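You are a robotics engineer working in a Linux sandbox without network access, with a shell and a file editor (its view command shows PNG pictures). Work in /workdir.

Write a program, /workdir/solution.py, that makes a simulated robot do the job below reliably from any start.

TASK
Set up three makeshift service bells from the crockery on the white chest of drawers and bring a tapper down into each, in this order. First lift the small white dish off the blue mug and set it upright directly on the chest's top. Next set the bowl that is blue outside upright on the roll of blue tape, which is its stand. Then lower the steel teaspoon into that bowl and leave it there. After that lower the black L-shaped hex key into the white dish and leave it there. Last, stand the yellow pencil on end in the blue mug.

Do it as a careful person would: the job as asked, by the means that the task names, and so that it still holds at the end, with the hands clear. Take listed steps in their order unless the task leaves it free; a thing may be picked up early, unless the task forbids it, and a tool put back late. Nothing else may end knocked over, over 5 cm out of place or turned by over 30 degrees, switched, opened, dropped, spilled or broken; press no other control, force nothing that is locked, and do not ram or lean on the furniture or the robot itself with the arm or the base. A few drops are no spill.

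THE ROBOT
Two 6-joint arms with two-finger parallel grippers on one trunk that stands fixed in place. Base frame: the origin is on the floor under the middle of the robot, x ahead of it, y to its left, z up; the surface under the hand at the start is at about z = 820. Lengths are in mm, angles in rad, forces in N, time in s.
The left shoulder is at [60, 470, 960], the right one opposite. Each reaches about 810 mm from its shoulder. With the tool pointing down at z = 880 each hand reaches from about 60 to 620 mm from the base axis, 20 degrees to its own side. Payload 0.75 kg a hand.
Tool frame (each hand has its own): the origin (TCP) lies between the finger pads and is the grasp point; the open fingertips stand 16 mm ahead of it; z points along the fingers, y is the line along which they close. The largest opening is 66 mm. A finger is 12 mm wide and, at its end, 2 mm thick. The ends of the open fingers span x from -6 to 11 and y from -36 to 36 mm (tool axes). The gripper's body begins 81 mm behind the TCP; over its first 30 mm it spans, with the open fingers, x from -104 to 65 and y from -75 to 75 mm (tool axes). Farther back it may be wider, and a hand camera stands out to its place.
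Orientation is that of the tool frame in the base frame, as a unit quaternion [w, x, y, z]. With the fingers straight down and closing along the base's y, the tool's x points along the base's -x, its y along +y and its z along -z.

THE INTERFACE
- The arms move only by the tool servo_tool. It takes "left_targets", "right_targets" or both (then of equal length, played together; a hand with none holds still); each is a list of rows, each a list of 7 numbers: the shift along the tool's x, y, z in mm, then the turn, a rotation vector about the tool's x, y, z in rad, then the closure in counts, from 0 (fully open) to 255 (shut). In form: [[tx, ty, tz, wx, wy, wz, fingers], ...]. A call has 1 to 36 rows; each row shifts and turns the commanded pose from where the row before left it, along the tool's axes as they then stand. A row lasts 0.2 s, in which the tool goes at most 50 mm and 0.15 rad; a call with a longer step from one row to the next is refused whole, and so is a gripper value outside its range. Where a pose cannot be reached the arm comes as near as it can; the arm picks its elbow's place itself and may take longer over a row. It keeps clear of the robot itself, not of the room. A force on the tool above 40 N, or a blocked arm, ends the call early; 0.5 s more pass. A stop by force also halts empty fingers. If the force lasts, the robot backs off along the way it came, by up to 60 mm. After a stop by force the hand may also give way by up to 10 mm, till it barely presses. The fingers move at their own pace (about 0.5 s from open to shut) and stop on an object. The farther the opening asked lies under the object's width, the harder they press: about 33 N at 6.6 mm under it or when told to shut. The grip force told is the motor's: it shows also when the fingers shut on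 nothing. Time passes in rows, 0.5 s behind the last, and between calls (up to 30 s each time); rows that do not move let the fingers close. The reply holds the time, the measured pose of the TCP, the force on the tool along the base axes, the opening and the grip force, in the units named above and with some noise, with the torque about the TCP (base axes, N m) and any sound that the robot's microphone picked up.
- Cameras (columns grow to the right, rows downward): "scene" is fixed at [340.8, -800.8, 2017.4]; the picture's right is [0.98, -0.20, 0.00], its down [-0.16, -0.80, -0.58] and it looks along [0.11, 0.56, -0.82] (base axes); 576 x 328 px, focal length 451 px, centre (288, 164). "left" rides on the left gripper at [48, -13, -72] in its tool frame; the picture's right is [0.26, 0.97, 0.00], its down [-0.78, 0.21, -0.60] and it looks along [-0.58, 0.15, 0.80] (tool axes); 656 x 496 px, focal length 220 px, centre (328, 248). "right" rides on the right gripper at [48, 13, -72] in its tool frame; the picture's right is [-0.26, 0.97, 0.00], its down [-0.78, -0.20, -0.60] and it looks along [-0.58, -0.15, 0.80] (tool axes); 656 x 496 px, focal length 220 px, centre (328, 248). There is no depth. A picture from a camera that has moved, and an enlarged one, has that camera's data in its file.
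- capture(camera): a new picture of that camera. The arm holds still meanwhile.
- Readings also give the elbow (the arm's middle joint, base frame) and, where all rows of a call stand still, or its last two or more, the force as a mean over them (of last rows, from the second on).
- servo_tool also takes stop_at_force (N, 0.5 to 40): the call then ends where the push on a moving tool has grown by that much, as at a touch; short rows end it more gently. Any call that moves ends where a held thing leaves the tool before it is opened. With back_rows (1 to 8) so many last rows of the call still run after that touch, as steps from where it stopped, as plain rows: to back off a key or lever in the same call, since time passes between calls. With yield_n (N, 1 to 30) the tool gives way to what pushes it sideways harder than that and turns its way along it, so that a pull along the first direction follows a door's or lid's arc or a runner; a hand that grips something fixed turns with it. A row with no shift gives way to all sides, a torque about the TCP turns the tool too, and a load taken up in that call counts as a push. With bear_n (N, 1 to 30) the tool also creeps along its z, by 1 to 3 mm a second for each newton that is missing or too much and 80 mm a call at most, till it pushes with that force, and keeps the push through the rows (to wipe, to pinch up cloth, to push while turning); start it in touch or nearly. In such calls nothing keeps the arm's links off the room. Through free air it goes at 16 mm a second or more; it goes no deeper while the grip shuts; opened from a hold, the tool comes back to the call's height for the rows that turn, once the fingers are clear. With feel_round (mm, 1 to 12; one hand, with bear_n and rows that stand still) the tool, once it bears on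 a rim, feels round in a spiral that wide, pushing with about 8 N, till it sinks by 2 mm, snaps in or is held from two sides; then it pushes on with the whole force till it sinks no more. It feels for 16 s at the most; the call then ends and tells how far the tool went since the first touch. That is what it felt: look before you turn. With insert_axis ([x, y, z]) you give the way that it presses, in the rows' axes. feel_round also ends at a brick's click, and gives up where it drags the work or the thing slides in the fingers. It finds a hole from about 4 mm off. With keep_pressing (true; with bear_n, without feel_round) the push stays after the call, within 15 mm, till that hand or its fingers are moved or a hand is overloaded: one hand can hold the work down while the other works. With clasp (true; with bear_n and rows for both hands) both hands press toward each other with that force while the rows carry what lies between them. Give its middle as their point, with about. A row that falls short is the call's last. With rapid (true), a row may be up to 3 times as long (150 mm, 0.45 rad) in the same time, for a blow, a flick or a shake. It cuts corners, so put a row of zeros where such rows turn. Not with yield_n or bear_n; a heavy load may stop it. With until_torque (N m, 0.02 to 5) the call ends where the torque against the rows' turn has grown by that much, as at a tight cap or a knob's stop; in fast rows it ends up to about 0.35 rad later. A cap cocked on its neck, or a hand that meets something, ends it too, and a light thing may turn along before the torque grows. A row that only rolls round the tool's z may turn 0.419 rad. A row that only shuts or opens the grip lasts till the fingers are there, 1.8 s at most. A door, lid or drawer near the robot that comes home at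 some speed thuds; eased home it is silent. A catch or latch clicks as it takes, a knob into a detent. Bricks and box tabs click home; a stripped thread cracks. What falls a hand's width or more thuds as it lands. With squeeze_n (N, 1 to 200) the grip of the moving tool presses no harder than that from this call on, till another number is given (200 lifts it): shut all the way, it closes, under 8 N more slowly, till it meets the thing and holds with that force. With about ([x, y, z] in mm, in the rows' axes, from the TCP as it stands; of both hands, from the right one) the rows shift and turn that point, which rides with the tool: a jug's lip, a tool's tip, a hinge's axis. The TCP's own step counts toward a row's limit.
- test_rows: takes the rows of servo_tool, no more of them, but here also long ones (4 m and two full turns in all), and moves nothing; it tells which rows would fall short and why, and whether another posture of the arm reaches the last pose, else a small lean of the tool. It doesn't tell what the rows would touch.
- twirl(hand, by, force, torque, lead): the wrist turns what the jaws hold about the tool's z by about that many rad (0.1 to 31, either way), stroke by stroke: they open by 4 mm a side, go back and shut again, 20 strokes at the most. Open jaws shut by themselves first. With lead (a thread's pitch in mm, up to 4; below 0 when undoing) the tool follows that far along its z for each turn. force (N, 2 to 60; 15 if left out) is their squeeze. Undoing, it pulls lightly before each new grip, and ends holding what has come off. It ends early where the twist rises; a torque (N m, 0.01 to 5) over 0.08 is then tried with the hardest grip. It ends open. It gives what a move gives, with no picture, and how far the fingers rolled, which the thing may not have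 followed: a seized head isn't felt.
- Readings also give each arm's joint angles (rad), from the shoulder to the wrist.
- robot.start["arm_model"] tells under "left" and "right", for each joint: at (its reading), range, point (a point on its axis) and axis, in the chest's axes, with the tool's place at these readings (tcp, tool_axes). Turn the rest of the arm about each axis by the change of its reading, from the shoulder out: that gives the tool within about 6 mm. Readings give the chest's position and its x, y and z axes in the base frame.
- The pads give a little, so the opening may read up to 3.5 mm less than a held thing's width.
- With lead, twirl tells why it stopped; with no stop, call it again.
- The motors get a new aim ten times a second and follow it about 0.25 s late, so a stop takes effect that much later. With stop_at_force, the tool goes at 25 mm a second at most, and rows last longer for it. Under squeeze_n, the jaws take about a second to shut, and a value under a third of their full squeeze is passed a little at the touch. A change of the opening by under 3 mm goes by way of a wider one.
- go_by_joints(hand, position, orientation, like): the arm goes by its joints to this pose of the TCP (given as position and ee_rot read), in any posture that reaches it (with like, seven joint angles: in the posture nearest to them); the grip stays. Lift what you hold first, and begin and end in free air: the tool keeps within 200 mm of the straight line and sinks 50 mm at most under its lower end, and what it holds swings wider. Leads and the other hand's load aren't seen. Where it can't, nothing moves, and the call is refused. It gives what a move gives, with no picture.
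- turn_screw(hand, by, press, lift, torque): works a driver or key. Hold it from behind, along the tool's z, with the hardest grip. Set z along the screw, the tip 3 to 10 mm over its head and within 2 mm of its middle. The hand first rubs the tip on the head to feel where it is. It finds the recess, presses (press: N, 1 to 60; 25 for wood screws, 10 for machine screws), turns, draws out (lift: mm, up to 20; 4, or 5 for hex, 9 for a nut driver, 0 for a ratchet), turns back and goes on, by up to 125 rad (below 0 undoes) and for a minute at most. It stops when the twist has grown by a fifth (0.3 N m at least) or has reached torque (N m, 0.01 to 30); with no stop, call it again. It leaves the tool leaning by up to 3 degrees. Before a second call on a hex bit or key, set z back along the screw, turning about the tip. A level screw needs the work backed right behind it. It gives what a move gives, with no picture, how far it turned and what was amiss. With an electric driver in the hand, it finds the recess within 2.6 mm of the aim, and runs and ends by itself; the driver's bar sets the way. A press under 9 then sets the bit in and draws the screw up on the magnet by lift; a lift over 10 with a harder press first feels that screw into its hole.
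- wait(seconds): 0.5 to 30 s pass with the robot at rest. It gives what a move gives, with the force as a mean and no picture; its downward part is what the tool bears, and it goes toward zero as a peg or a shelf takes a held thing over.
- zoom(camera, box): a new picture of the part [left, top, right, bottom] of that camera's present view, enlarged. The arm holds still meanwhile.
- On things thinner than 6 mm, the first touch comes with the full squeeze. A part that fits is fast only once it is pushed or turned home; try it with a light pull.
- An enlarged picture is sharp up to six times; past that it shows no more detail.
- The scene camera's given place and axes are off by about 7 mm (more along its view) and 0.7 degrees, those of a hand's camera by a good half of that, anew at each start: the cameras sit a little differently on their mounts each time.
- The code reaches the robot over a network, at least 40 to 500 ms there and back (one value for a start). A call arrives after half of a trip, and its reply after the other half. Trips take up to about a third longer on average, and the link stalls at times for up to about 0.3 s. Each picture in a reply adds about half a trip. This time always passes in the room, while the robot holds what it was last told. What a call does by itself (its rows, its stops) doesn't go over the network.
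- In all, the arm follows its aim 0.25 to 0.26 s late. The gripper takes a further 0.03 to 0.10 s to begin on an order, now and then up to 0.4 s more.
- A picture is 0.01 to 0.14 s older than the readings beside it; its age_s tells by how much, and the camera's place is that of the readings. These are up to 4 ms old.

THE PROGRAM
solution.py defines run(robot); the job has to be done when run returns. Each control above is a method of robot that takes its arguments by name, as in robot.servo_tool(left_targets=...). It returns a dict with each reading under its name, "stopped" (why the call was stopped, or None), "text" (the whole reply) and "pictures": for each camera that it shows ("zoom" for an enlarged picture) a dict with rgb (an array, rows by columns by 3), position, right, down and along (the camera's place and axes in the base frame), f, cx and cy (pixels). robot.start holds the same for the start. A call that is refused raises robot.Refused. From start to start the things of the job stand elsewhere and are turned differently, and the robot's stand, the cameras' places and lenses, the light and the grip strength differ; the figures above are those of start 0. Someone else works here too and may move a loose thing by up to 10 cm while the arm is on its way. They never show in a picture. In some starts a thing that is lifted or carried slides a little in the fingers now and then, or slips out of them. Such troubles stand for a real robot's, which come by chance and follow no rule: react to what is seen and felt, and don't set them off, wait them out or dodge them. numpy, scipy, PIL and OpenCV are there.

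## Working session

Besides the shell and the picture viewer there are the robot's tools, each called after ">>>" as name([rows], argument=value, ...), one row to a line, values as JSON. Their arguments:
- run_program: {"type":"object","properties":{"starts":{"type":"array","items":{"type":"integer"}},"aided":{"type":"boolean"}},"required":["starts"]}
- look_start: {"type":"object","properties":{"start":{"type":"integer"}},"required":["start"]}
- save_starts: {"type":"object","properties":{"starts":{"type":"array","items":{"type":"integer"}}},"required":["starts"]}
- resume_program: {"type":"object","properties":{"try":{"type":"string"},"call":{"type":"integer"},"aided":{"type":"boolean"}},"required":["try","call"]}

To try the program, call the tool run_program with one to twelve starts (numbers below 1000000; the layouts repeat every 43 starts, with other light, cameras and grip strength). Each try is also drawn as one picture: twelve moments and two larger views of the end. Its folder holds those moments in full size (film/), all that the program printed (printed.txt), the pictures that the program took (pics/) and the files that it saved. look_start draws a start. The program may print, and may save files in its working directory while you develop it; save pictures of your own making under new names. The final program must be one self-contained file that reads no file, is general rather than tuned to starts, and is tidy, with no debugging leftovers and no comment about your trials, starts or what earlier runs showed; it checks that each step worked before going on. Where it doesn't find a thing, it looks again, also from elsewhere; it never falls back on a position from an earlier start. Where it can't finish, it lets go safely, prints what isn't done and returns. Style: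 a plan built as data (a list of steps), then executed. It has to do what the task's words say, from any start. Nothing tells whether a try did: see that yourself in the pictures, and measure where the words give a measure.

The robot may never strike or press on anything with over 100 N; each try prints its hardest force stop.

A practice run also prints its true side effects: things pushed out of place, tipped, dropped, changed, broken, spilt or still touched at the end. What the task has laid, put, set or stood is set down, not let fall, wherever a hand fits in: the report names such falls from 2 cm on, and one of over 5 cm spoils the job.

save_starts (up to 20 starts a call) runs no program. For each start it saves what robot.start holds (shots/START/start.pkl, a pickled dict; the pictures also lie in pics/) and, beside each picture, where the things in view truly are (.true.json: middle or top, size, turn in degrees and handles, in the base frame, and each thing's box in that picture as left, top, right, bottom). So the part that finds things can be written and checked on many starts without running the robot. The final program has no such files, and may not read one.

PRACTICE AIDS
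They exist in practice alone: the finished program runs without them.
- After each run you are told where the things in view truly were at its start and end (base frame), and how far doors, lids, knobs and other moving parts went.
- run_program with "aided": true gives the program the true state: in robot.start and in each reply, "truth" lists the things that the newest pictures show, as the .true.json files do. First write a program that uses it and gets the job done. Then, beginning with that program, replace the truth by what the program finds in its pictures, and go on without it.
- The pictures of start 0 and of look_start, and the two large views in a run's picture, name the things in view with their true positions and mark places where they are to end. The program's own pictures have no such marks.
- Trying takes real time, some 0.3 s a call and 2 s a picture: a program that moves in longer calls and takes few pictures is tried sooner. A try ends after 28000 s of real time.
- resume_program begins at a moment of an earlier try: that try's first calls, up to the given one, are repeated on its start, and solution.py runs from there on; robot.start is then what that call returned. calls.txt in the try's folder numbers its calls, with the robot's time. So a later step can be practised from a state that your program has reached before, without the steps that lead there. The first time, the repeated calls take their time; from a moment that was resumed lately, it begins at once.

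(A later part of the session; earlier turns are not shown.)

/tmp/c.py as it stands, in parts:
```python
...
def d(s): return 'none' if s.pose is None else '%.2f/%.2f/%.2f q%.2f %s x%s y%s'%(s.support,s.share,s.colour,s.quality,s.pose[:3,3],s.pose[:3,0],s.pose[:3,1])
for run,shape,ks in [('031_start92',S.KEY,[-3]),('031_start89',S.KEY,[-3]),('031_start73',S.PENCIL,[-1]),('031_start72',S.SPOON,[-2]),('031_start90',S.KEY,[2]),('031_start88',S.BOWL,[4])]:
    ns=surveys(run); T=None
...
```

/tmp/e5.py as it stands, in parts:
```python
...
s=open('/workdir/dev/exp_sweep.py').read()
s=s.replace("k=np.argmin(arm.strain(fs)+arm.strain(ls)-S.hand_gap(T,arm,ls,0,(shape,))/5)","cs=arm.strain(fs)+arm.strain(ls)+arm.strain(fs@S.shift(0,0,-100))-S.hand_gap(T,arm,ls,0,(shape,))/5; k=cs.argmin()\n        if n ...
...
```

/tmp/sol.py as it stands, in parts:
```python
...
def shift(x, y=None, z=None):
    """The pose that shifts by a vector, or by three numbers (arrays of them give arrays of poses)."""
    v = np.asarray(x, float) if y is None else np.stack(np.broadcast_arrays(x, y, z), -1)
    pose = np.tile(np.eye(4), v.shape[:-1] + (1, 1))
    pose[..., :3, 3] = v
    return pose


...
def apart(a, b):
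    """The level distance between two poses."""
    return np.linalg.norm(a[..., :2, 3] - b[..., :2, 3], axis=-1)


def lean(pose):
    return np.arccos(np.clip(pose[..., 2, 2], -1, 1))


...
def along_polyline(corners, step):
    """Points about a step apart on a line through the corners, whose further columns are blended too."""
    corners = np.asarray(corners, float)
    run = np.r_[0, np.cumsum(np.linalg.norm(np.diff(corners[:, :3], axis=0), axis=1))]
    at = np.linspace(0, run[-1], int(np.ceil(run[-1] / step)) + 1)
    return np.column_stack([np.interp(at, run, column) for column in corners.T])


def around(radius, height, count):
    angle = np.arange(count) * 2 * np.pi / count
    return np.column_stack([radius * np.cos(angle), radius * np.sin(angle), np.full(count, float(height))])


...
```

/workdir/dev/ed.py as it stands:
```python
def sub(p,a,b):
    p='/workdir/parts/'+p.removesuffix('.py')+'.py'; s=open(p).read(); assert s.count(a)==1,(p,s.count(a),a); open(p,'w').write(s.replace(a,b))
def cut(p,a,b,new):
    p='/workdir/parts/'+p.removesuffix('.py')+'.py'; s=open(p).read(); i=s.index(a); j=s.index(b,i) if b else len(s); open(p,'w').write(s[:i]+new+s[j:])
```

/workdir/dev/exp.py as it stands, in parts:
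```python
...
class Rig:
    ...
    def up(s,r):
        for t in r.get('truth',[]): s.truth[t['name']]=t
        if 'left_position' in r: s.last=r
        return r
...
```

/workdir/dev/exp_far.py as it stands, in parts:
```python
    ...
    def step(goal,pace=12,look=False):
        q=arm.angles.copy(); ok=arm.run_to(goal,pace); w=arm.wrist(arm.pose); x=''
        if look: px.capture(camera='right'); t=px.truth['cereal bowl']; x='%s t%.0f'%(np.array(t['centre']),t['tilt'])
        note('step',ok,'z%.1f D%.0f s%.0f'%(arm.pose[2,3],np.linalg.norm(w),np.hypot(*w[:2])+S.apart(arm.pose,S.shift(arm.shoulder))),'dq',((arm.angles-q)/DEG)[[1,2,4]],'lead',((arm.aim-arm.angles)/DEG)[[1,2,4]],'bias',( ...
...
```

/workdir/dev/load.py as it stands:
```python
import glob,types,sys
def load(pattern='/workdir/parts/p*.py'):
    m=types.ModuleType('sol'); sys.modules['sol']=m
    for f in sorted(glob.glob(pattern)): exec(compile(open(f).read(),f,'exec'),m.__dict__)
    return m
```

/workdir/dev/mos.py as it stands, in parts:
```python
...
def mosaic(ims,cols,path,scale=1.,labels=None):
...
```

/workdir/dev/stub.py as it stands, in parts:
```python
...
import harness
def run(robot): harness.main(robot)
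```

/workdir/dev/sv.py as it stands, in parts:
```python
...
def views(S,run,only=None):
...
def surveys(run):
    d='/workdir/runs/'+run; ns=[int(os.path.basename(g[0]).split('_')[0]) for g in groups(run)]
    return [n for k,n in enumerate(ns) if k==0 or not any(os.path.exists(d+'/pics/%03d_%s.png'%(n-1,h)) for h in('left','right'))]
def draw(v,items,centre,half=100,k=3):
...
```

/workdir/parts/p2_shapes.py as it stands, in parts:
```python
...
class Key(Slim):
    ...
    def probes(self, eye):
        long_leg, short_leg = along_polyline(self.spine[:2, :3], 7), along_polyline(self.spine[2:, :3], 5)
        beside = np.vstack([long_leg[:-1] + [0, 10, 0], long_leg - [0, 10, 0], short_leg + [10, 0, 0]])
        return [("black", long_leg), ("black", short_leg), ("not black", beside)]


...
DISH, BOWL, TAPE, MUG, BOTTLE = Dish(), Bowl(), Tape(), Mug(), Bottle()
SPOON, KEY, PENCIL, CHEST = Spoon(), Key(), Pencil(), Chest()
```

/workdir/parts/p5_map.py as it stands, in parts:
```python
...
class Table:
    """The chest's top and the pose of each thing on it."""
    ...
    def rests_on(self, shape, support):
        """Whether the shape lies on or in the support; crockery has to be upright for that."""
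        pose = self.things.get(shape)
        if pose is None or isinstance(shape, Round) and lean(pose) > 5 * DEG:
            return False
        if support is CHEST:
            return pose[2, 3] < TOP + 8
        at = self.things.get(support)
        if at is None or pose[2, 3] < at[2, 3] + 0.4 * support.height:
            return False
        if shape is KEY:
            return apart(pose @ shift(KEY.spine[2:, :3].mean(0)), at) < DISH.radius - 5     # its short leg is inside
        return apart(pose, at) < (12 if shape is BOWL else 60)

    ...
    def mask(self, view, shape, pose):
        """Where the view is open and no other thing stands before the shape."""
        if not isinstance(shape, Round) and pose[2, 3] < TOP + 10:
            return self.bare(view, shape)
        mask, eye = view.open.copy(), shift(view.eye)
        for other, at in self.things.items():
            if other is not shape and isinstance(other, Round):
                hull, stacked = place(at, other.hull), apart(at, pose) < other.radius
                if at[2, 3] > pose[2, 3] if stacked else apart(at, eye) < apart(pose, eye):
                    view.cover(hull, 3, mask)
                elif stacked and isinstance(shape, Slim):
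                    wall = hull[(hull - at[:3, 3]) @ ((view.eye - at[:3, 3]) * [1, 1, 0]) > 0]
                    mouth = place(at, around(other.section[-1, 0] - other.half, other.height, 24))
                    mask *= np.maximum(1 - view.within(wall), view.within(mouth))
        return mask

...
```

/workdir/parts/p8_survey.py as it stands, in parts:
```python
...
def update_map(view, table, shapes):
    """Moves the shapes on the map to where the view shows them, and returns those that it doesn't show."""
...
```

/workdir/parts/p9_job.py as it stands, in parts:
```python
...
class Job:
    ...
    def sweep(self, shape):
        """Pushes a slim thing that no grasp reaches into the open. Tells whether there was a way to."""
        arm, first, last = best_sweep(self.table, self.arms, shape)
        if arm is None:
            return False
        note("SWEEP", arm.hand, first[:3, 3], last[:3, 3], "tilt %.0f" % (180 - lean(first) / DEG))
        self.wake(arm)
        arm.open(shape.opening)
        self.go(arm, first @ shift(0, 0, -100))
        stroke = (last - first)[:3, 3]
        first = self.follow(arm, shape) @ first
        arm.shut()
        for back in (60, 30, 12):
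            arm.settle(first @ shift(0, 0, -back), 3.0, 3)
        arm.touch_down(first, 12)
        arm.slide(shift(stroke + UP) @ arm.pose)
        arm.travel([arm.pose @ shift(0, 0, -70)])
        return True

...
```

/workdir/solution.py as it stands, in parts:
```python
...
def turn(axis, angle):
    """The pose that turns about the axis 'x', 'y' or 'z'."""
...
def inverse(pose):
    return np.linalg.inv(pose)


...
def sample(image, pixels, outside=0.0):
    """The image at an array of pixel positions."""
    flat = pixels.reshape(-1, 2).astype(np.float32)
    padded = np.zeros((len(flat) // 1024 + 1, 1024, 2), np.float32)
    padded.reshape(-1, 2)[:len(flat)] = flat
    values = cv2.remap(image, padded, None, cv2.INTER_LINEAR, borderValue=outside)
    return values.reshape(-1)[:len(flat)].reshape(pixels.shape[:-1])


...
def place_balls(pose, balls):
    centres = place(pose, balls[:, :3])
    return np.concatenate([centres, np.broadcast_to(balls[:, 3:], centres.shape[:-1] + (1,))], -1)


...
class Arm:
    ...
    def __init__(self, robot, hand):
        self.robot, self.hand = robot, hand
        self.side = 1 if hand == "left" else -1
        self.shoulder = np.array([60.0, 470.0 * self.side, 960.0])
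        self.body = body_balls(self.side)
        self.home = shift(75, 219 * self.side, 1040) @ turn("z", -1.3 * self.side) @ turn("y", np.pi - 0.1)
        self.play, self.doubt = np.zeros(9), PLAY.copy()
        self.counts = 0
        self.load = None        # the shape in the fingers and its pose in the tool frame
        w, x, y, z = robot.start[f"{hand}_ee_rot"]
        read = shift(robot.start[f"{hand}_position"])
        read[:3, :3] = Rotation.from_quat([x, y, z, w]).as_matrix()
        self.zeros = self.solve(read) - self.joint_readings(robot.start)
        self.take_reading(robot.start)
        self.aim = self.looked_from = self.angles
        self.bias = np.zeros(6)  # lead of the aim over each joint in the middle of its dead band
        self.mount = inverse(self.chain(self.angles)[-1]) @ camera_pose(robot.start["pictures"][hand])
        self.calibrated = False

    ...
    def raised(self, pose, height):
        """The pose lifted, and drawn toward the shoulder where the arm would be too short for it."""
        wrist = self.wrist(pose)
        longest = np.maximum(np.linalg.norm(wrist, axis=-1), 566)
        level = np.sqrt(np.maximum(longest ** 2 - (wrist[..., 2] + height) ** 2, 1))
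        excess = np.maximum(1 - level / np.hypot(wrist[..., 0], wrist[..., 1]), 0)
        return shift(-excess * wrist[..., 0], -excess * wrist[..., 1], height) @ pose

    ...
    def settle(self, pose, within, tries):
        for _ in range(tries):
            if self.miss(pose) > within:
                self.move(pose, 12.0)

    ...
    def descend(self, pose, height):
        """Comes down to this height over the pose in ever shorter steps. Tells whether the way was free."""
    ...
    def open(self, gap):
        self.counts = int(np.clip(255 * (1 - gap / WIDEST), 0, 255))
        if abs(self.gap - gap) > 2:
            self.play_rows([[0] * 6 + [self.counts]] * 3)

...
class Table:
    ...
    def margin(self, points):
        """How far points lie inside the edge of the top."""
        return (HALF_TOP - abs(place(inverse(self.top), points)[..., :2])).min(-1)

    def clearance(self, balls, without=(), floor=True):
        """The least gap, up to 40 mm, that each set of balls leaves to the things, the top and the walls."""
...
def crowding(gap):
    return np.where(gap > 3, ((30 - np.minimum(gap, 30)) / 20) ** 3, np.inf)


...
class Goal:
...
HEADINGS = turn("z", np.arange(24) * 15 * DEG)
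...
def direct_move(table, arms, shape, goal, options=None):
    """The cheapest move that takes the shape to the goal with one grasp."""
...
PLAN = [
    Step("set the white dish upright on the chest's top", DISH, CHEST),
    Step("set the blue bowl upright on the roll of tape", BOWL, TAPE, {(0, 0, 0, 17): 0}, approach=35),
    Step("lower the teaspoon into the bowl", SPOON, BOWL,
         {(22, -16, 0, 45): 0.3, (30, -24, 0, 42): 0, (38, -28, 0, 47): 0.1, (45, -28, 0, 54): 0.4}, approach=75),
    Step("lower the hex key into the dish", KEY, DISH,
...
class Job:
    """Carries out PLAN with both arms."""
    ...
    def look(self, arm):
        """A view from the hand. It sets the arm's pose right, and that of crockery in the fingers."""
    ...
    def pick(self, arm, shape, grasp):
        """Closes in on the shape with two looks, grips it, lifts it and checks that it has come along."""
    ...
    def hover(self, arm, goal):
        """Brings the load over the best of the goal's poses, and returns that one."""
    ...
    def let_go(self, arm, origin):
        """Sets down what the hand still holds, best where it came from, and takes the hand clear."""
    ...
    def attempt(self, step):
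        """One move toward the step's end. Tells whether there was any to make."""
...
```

View /tmp/m.png

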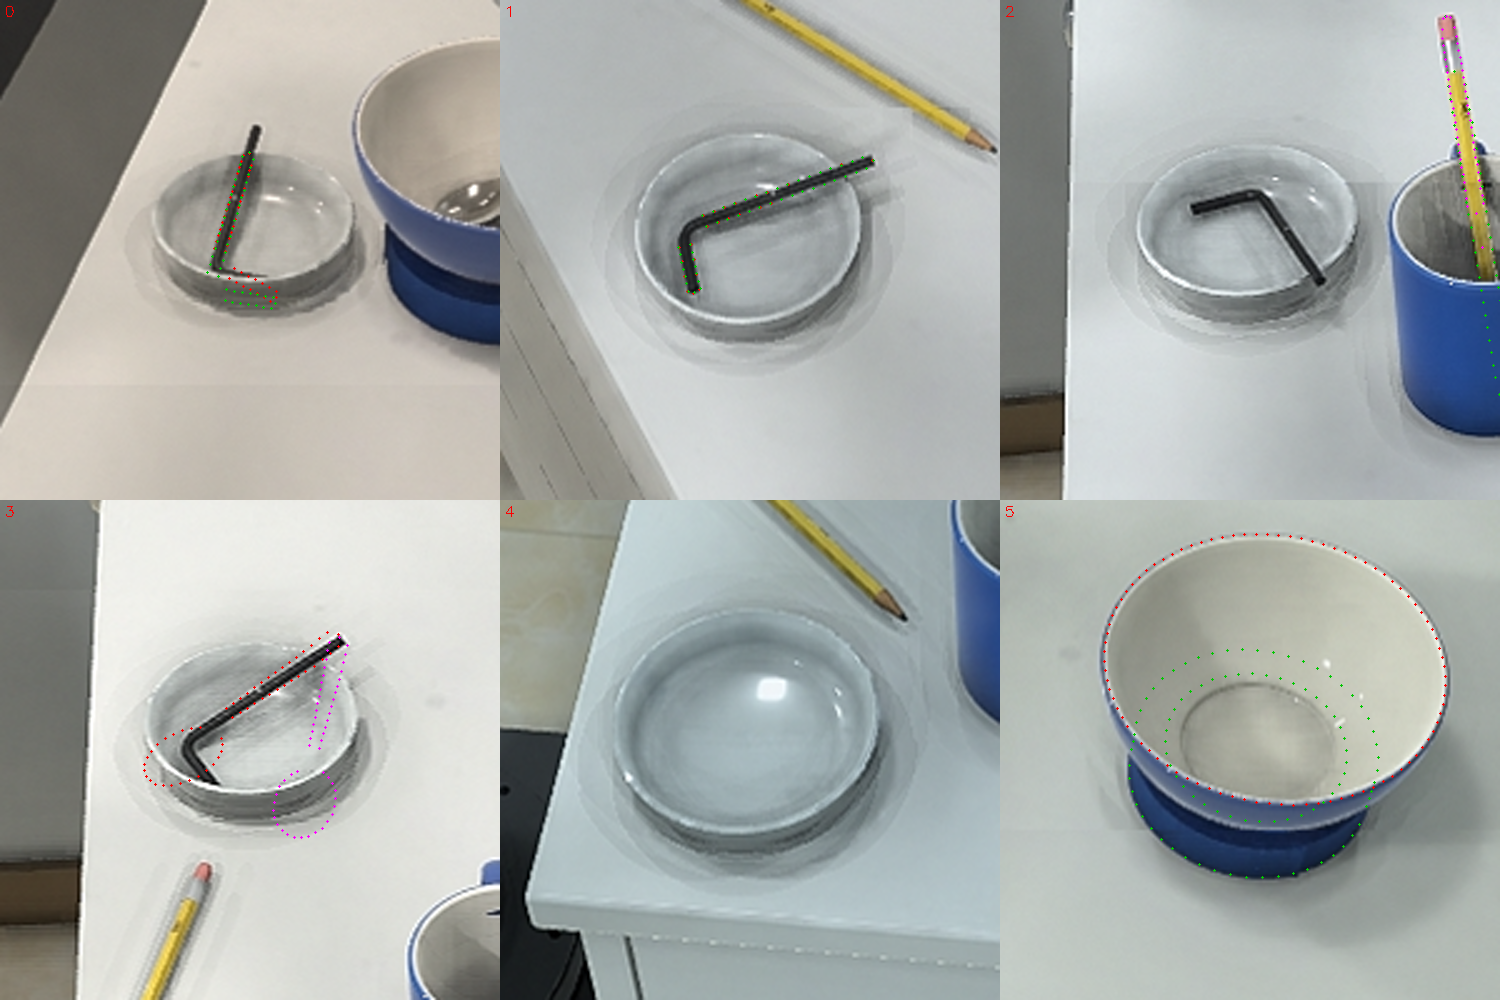

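```bash
cd /workdir && python - <<'E'
import sys; sys.path.insert(0,'dev')
from ed import *
sub('p2_shapes','''        return [("black", long_leg), ("black", short_leg), ("not black", beside)]''','''        beyond = along_polyline([(-59, 0, 2.5), (-53, 0, 2.5)], 3)
        return [("black", long_leg), ("black", short_leg), ("not black", beside), ("not black", beyond)]''')
sub('p5_map','around(other.section[-1, 0] - other.half, other.height, 24)','around(other.section[-1, 0] - 2 * other.half, other.height, 24)')
sub('p5_map','''        if shape is KEY:
            return apart(pose @ shift(KEY.spine[2:, :3].mean(0)), at) < DISH.radius - 5     # its short leg is inside
''','''        if shape is KEY:    # the middles of both legs have to be inside
            return apart(pose @ shift([0, 45], [0, 19], 0), at).max() < DISH.radius + 2
''')
E
sed -i "s/,('031_start73',S.PENCIL,\[-1\]),('031_start72',S.SPOON,\[-2\]),('031_start90',S.KEY,\[2\]),('031_start88',S.BOWL,\[4\])/,('031_start70',S.KEY,[-1])/" /tmp/c.py; time python /tmp/c.py; cat > /tmp/d.py <<'E'
import os; os.environ['OMP_NUM_THREADS']='1'; os.environ['OPENBLAS_NUM_THREADS']='1'
import sys; sys.path.insert(0,'/workdir/dev')
from load import load; from sv import *; from mos import mosaic
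S=load(); np.set_printoptions(precision=0,suppress=True,linewidth=200); T=None; ims=[]
def note(*a):
    if a[0]=='map': print('  map',*['%s%s %.2f/%.2f/%.2f'%(s.name[:4],'?'*(s in a[2]),x.support,x.share,x.colour) for s,x in a[1].items()])
S.note=note; run='031_start88'
for n,v,cam in views(S,run,surveys(run)[:6]):
    T=T or S.Table(cam.top); S.update_map(v,T,S.ROUND_THINGS); print(n,T.things[S.BOWL][:3,3],S.lean(T.things[S.BOWL])/S.DEG,T.things[S.TAPE][:3,3])
    ims.append(draw(v,[(S.BOWL,T.things[S.BOWL]),(S.TAPE,T.things[S.TAPE])],T.things[S.BOWL][:3,3],125,2))
mosaic(ims,3,'/tmp/m2.png')
E
python /tmp/d.py
```

```text
031_start92 324 dish [370.5  75.1 820. ] 
 rim 1.00/0.67/0.60 q0.80 [359.   83.3 838.7] x[-0.  -0.9 -0.4] y[ 1. -0. -0.] 
 st  1.00/0.76/0.48 q0.64 [357.9  91.1 836.7] x[ 0.  -1.  -0.2] y[1. 0. 0.] 
 top none
031_start89 219 dish [375.8 -52.8 820.1] 
 rim 1.00/1.00/0.90 q1.00 [393.7 -44.4 841. ] x[-0.9  0.3 -0.3] y[-0.3 -1.  -0. ] 
 st  1.00/1.00/0.90 q1.00 [394.5 -41.4 836.2] x[-0.9  0.3 -0.3] y[-0.3 -1.  -0. ] 
 top none
031_start70 257 dish [355.4 319.4 820. ] 
 rim 1.00/0.91/0.90 q1.00 [368.  297.2 835.5] x[ 0.7 -0.7  0.2] y[ 0.2 -0.2 -1. ] 
 st  none 
 top 0.26/0.31/0.60 q0.21 [390.2 301.  820. ] x[-0.4  0.9 -0. ] y[-0.9 -0.4  0. ]
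  map mug? 0.98/1.24/0.98 dish? 0.95/1.00/0.98 bowl? 1.00/1.00/0.98 tape? 1.00/1.00/0.96 bott? 0.67/1.00/0.96
6 [ 642. -127.  820.] 0.13394932731605952 [551.  92. 820.]
  map mug 0.98/0.30/0.98 dish? 0.93/0.94/0.98 bowl 1.00/1.00/0.98 tape 1.00/1.00/0.96 bott 0.67/1.00/0.96
51 [ 642. -127.  821.] 0.22262423158962472 [551.  91. 821.]
  map mug 0.97/1.00/0.98 dish 0.92/0.94/0.98 bowl? 0.98/0.87/0.98 tape 0.90/1.00/0.82 bott 0.67/1.00/0.96
103 [571. -66. 820.] 0.12938107056581652 [551.  91. 821.]
  map mug 0.97/1.00/0.98 dish 0.94/0.93/0.98 bowl? 0.98/1.00/0.98 tape? 0.77/0.19/0.60 bott 0.67/1.00/0.96
161 [552. 103. 836.] 10.853149896282622 [553.  91. 820.]
  map mug 0.97/1.00/0.98 dish 0.92/0.93/0.98 bowl 0.83/1.00/0.83 tape? 1.00/0.19/0.60 bott 0.67/1.00/0.96
207 [554.  95. 838.] 8.237586978681591 [553.  92. 820.]
  map mug 0.98/1.00/0.98 dish 0.93/0.94/0.98 bowl 0.74/1.00/0.77 tape? 0.98/0.18/0.60 bott 0.67/1.00/0.96
259 [551.  95. 839.] 8.59957386315062 [551.  92. 820.]
real	1m10.039s
user	1m11.980s
sys	0m2.408s
```

View /tmp/m2.png

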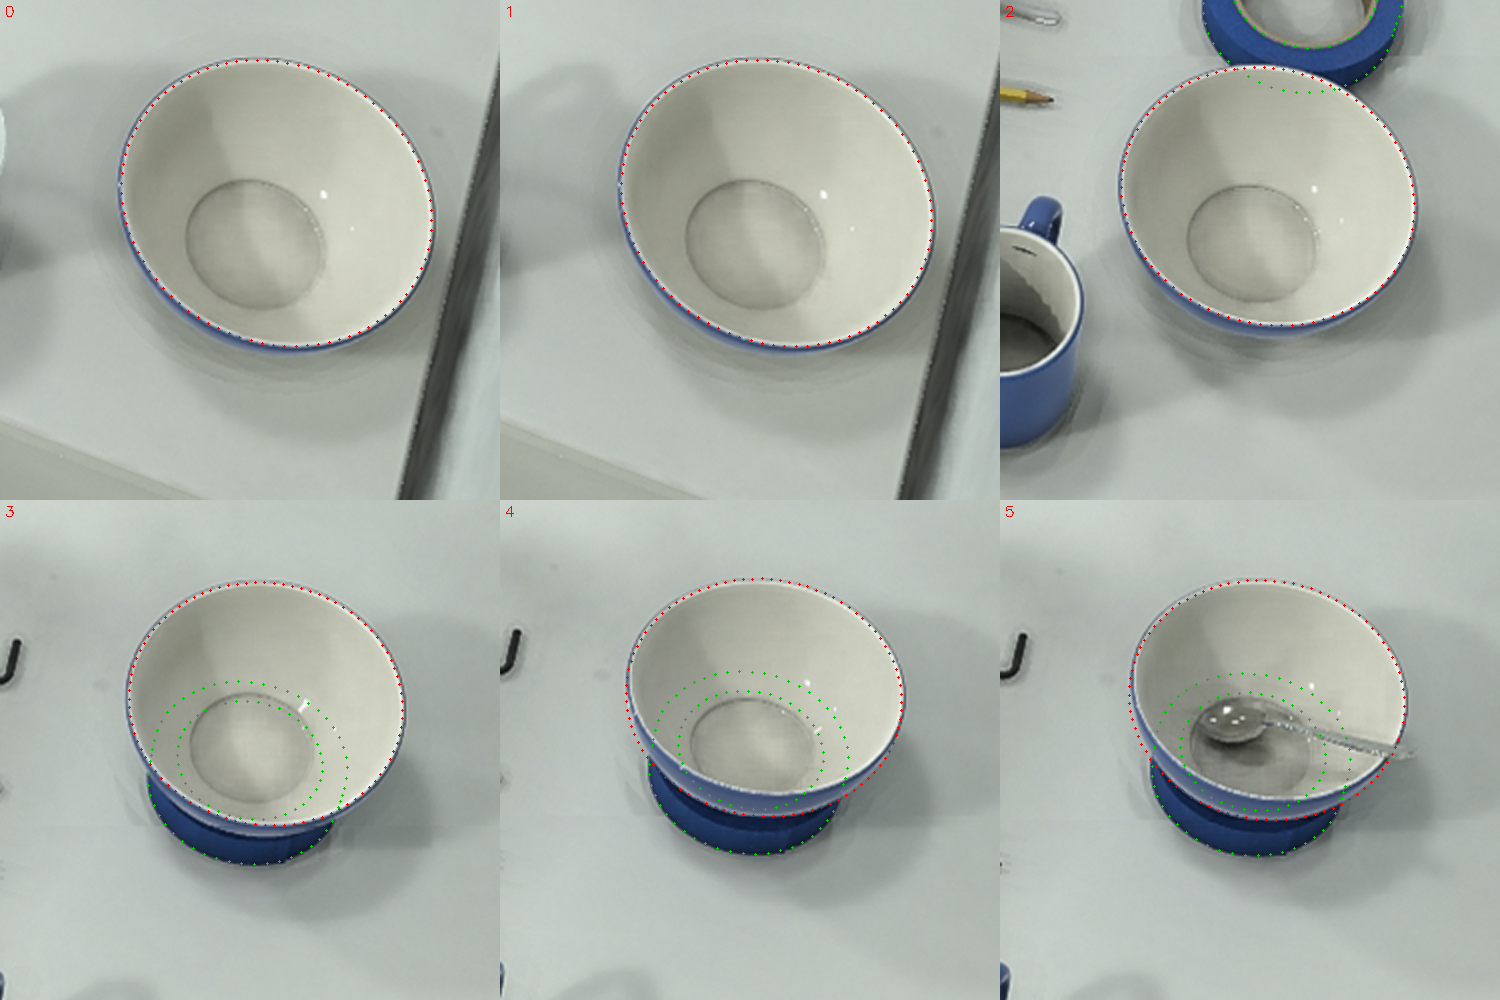

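```bash
cd /workdir && cat > dev/exp_lean.py <<'E'
"""Leaves slim things over the dish's rim, to practise the recovery."""
import numpy as np
def patch(counts):
  def p(S,px,note):
    DEG=S.DEG; attempt=S.Job.attempt; left=dict(counts); S.ATTEMPTS=14
    rnd=np.random.default_rng(int(abs(px.start['left_position'][0]*1000+px.start['pictures']['scene']['position'][0]*77)))
    S.PLAN[:]=[s for s in S.PLAN if s.thing is S.DISH or s.thing.name in counts or s.thing is S.BOWL and 'spoon' in counts]
    def spoil(job,step):
        shape,T=step.thing,job.table
        if not left.get(shape.name) or shape in job.unseen: return attempt(job,step)
        for _ in range(6):
            d=rnd.uniform(35,50+0.42*np.ptp(shape.spine[:,0])); a=rnd.choice([0,np.pi])+rnd.normal()*0.45
            poses=S.shift(T.things[S.DISH][:3,3])@S.HEADINGS@S.shift(d,0,27)@S.turn('z',a)
            poses=(poses[:,None]@shape.faces).reshape(-1,4,4); balls=S.place_balls(poses,shape.balls)
            g=S.Goal(poses,S.crowding(T.clearance(balls,(shape,S.DISH),floor=False)-10)+S.crowding(T.margin(balls[...,:3]).min(1)-10))
            m=S.direct_move(T,job.arms,shape,g)
            if m.arm: break
        else:
            note('NO SPOIL'); return attempt(job,step)
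        left[shape.name]-=1; arm=m.arm; origin=T.things[shape]
        note('MOVE',shape.name,arm.hand,'%.1f'%m.cost,'SPOIL d%.0f a%.0f'%(d,a/DEG),'tilt %.0f'%(180-S.lean(m.grasp)/DEG))
        try:
            job.pick(arm,shape,m.grasp); end=job.hover(arm,g); rel=end@S.inverse(arm.load[1])
            arm.settle(arm.raised(rel,25),3,3); job.look(arm); arm.descend(rel,2); arm.load=None; arm.open(shape.opening)
        except S.Setback as e: note('SETBACK',e)
        T.things.setdefault(shape,origin); job.let_go(arm,np.r_[origin[:2,3],820])
        return True
    S.Job.attempt=spoil
  return p
E
sed -e 's/def run(robot): harness.main(robot)/import exp_lean\ndef run(robot): harness.main(robot,exp_lean.patch({"hex key":3,"pencil":2}))/' dev/stub.py > solution.py; cat solution.py; cat dev/sm.py
```

```text
import os, sys
os.environ['OMP_NUM_THREADS']='1'; os.environ['OPENBLAS_NUM_THREADS']='1'
sys.path.insert(0,'/workdir/dev')
import harness
import exp_lean
def run(robot): harness.main(robot,exp_lean.patch({"hex key":3,"pencil":2}))
"""Short summary of runs."""
import sys,glob,re,os
for d in sorted(glob.glob('/workdir/runs/%s_start*'%sys.argv[1]),key=lambda d:int(d.split('start')[1])):
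    L=open(d+'/notes.txt').read().splitlines(); out=[]
    for l in L:
        w=l.split()
        if len(w)<2: continue
        if w[1]=='MOVE': m=re.search(r'MOVE (.*) (left|right) (\S+) (.*) tilt (\S+)',l); out.append('%s:%s%s%s/%s'%(w[0],m[1][:3],m[2][0].upper(),'>'*(m[4]!='None'),m[5]))
        elif w[1]=='SETBACK': out.append('[%s %s]'%(w[0],l.split('SETBACK ')[1].split(' @')[0].strip()))
        elif w[1]=='STOP': out.append('S%s'%w[-1][:3])
        elif w[1]=='SWEEP': out.append('%s:SWEEP'%w[0])
        elif w[1]=='SHORT': out.append('SHORT')
        elif w[1]=='slide' and float(w[-1])>1205 and out[-1 if out[-1][0]!='S' else -2].split(':')[-1][:3]=='bow': out.append('slide%s'%w[-1][:4])
        elif w[1]=='LOOKOUT': out.append('L')
        elif w[1]=='END': out.append('n%s cpu%s'%(w[0],w[-1]))
        elif 'Traceback' in l: out.append('CRASH')
    p=open(d+'/printed.txt').read()
    print(d.split('start')[1],'OK' if 'three bells' in p else 'NOT',' '.join(out))
```

>>> run_program(starts=[27,28,29,30], aided=true)

```text
start 27: the program ran to its end; ended at 530 s after 343 calls; force stops 0; side effects: none; picture: runs/032_start27/film.png
truly, at the start (base frame, mm): small dish middle [470.0, -81.0, 926.0], turned 90.0 degrees; white chest top top [511.0, 300.0, 820.0], turned -90.0 degrees; cereal bowl middle [530.0, 69.0, 854.0], turned 90.0 degrees; masking tape middle [669.0, 272.0, 832.0], turned -152.0 degrees; teaspoon middle [348.0, 178.0, 827.0], turned 92.0 degrees; hex key middle [439.0, 225.0, 822.0], turned -71.0 degrees; pencil middle [392.0, 5.0, 824.0], turned -99.0 degrees; mug middle [470.0, -63.0, 867.0], turned 90.0 degrees; lid middle [470.0, 509.0, 1030.0], turned -110.0 degrees
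truly, at the end (base frame, mm): small dish middle [538.0, 258.0, 831.0], turned 95.0 degrees; white chest top top [511.0, 300.0, 820.0], turned -90.0 degrees; cereal bowl middle [530.0, 69.0, 854.0], turned 90.0 degrees; masking tape middle [669.0, 272.0, 832.0], turned -152.0 degrees; teaspoon middle [348.0, 178.0, 827.0], turned 92.0 degrees; hex key middle [552.0, 261.0, 838.0], turned -165.0 degrees; pencil middle [487.0, -87.0, 898.0], turned 151.0 degrees; mug middle [470.0, -63.0, 867.0], turned 90.0 degrees
truly, parts that move: top white chest drawer slides from 0 (shut) to 343 (open) mm: 0 at the start, 0 to 0 on the way, 0 at the end; second white chest drawer slides from 0 (shut) to 343 (open) mm: 0 at the start, 0 to 0 on the way, 0 at the end
The three bells are set up, each with its tapper.

start 28: the program ran to its end; ended at 450 s after 263 calls; force stops 0; side effects: none; picture: runs/032_start28/film.png
truly, at the start (base frame, mm): small dish middle [553.0, -40.0, 926.0], turned 90.0 degrees; white chest top top [511.0, 200.0, 820.0], turned -90.0 degrees; cereal bowl middle [613.0, 110.0, 854.0], turned 90.0 degrees; masking tape middle [562.0, 297.0, 832.0], turned 105.0 degrees; teaspoon middle [336.0, 220.0, 827.0], turned -166.0 degrees; hex key middle [433.0, 388.0, 822.0], turned 107.0 degrees; pencil middle [430.0, 85.0, 824.0], turned -111.0 degrees; mug middle [553.0, -22.0, 867.0], turned 90.0 degrees
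truly, at the end (base frame, mm): small dish middle [367.0, -73.0, 831.0], turned 85.0 degrees; white chest top top [511.0, 200.0, 820.0], turned -90.0 degrees; cereal bowl middle [613.0, 110.0, 854.0], turned 90.0 degrees; masking tape middle [562.0, 297.0, 832.0], turned 105.0 degrees; teaspoon middle [336.0, 220.0, 827.0], turned -166.0 degrees; hex key middle [352.0, -62.0, 839.0], turned -45.0 degrees; pencil middle [571.0, -43.0, 898.0], turned 180.0 degrees; mug middle [553.0, -23.0, 867.0], turned 89.0 degrees
truly, parts that move: top white chest drawer slides from 0 (shut) to 343 (open) mm: 0 at the start, 0 to 0 on the way, 0 at the end; second white chest drawer slides from 0 (shut) to 343 (open) mm: 0 at the start, 0 to 0 on the way, 0 at the end
The three bells are set up, each with its tapper.

start 29: the program ran to its end; ended at 1291 s after 532 calls; force stops 0; side effects: pencil was dropped, not set down; picture: runs/032_start29/film.png
truly, at the start (base frame, mm): small dish middle [470.0, -110.0, 926.0], turned 90.0 degrees; white chest top top [511.0, 200.0, 820.0], turned -90.0 degrees; cereal bowl middle [614.0, 60.0, 854.0], turned -5.0 degrees; masking tape middle [636.0, 238.0, 832.0], turned 176.0 degrees; teaspoon middle [439.0, 41.0, 827.0], turned 49.0 degrees; hex key middle [365.0, 259.0, 822.0], turned -152.0 degrees; pencil middle [317.0, -54.0, 824.0], turned -107.0 degrees; mug middle [470.0, -92.0, 867.0], turned 90.0 degrees; lid middle [470.0, 480.0, 1030.0], turned -110.0 degrees
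truly, at the end (base frame, mm): small dish middle [362.0, 108.0, 831.0], turned 152.0 degrees; white chest top top [511.0, 200.0, 820.0], turned -90.0 degrees; cereal bowl middle [614.0, 60.0, 854.0], turned -5.0 degrees; masking tape middle [636.0, 238.0, 832.0], turned 176.0 degrees; teaspoon middle [439.0, 41.0, 827.0], turned 49.0 degrees; hex key middle [355.0, 118.0, 838.0], turned -64.0 degrees; pencil middle [162.0, -127.0, 49.0], turned 91.0 degrees; mug middle [470.0, -92.0, 867.0], turned 90.0 degrees
truly, parts that move: top white chest drawer slides from 0 (shut) to 343 (open) mm: 0 at the start, 0 to 0 on the way, 0 at the end; second white chest drawer slides from 0 (shut) to 343 (open) mm: 0 at the start, 0 to 0 on the way, -0 at the end
Setback: the hex key is not where it was.
Setback: the pencil doesn't show where it was.
Setback: the pencil doesn't show where it was.
Setback: the pencil doesn't show where it was.
Setback: the pencil doesn't show where it was.
Setback: the pencil doesn't show where it was.
Setback: the pencil doesn't show where it was.
Setback: the pencil doesn't show where it was.
Setback: the pencil doesn't show where it was.
Setback: the pencil doesn't show where it was.
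Setback: the pencil doesn't show where it was.
Setback: the pencil doesn't show where it was.
Setback: the pencil doesn't show where it was.
Setback: the pencil doesn't show where it was.
Setback: the pencil doesn't show where it was.
Not done: stand the pencil on end in the mug.

start 30: the program ran to its end; ended at 490 s after 271 calls; force stops 0; side effects: none; picture: runs/032_start30/film.png
truly, at the start (base frame, mm): small dish middle [470.0, -81.0, 926.0], turned 90.0 degrees; white chest top top [511.0, 100.0, 820.0], turned -90.0 degrees; cereal bowl middle [530.0, 69.0, 854.0], turned 90.0 degrees; masking tape middle [611.0, 327.0, 832.0], turned -146.0 degrees; teaspoon middle [416.0, 204.0, 827.0], turned 158.0 degrees; hex key middle [379.0, 383.0, 822.0], turned 107.0 degrees; pencil middle [320.0, -117.0, 824.0], turned -61.0 degrees; mug middle [470.0, -63.0, 867.0], turned 90.0 degrees; lid middle [470.0, 509.0, 1030.0], turned -110.0 degrees; water bottle middle [470.0, 509.0, 926.0], turned -110.0 degrees
truly, at the end (base frame, mm): small dish middle [359.0, 10.0, 831.0], turned 105.0 degrees; white chest top top [511.0, 100.0, 820.0], turned -90.0 degrees; cereal bowl middle [530.0, 69.0, 854.0], turned 90.0 degrees; masking tape middle [611.0, 327.0, 832.0], turned -146.0 degrees; teaspoon middle [416.0, 204.0, 827.0], turned 158.0 degrees; hex key middle [360.0, 28.0, 839.0], turned -99.0 degrees; pencil middle [464.0, -79.0, 913.0], turned 160.0 degrees; mug middle [470.0, -63.0, 867.0], turned 90.0 degrees
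truly, parts that move: top white chest drawer slides from 0 (shut) to 343 (open) mm: 0 at the start, 0 to 0 on the way, 0 at the end; second white chest drawer slides from 0 (shut) to 343 (open) mm: 0 at the start, 0 to 0 on the way, 0 at the end
Setback: the hex key is not where it was.
The three bells are set up, each with its tapper.
```

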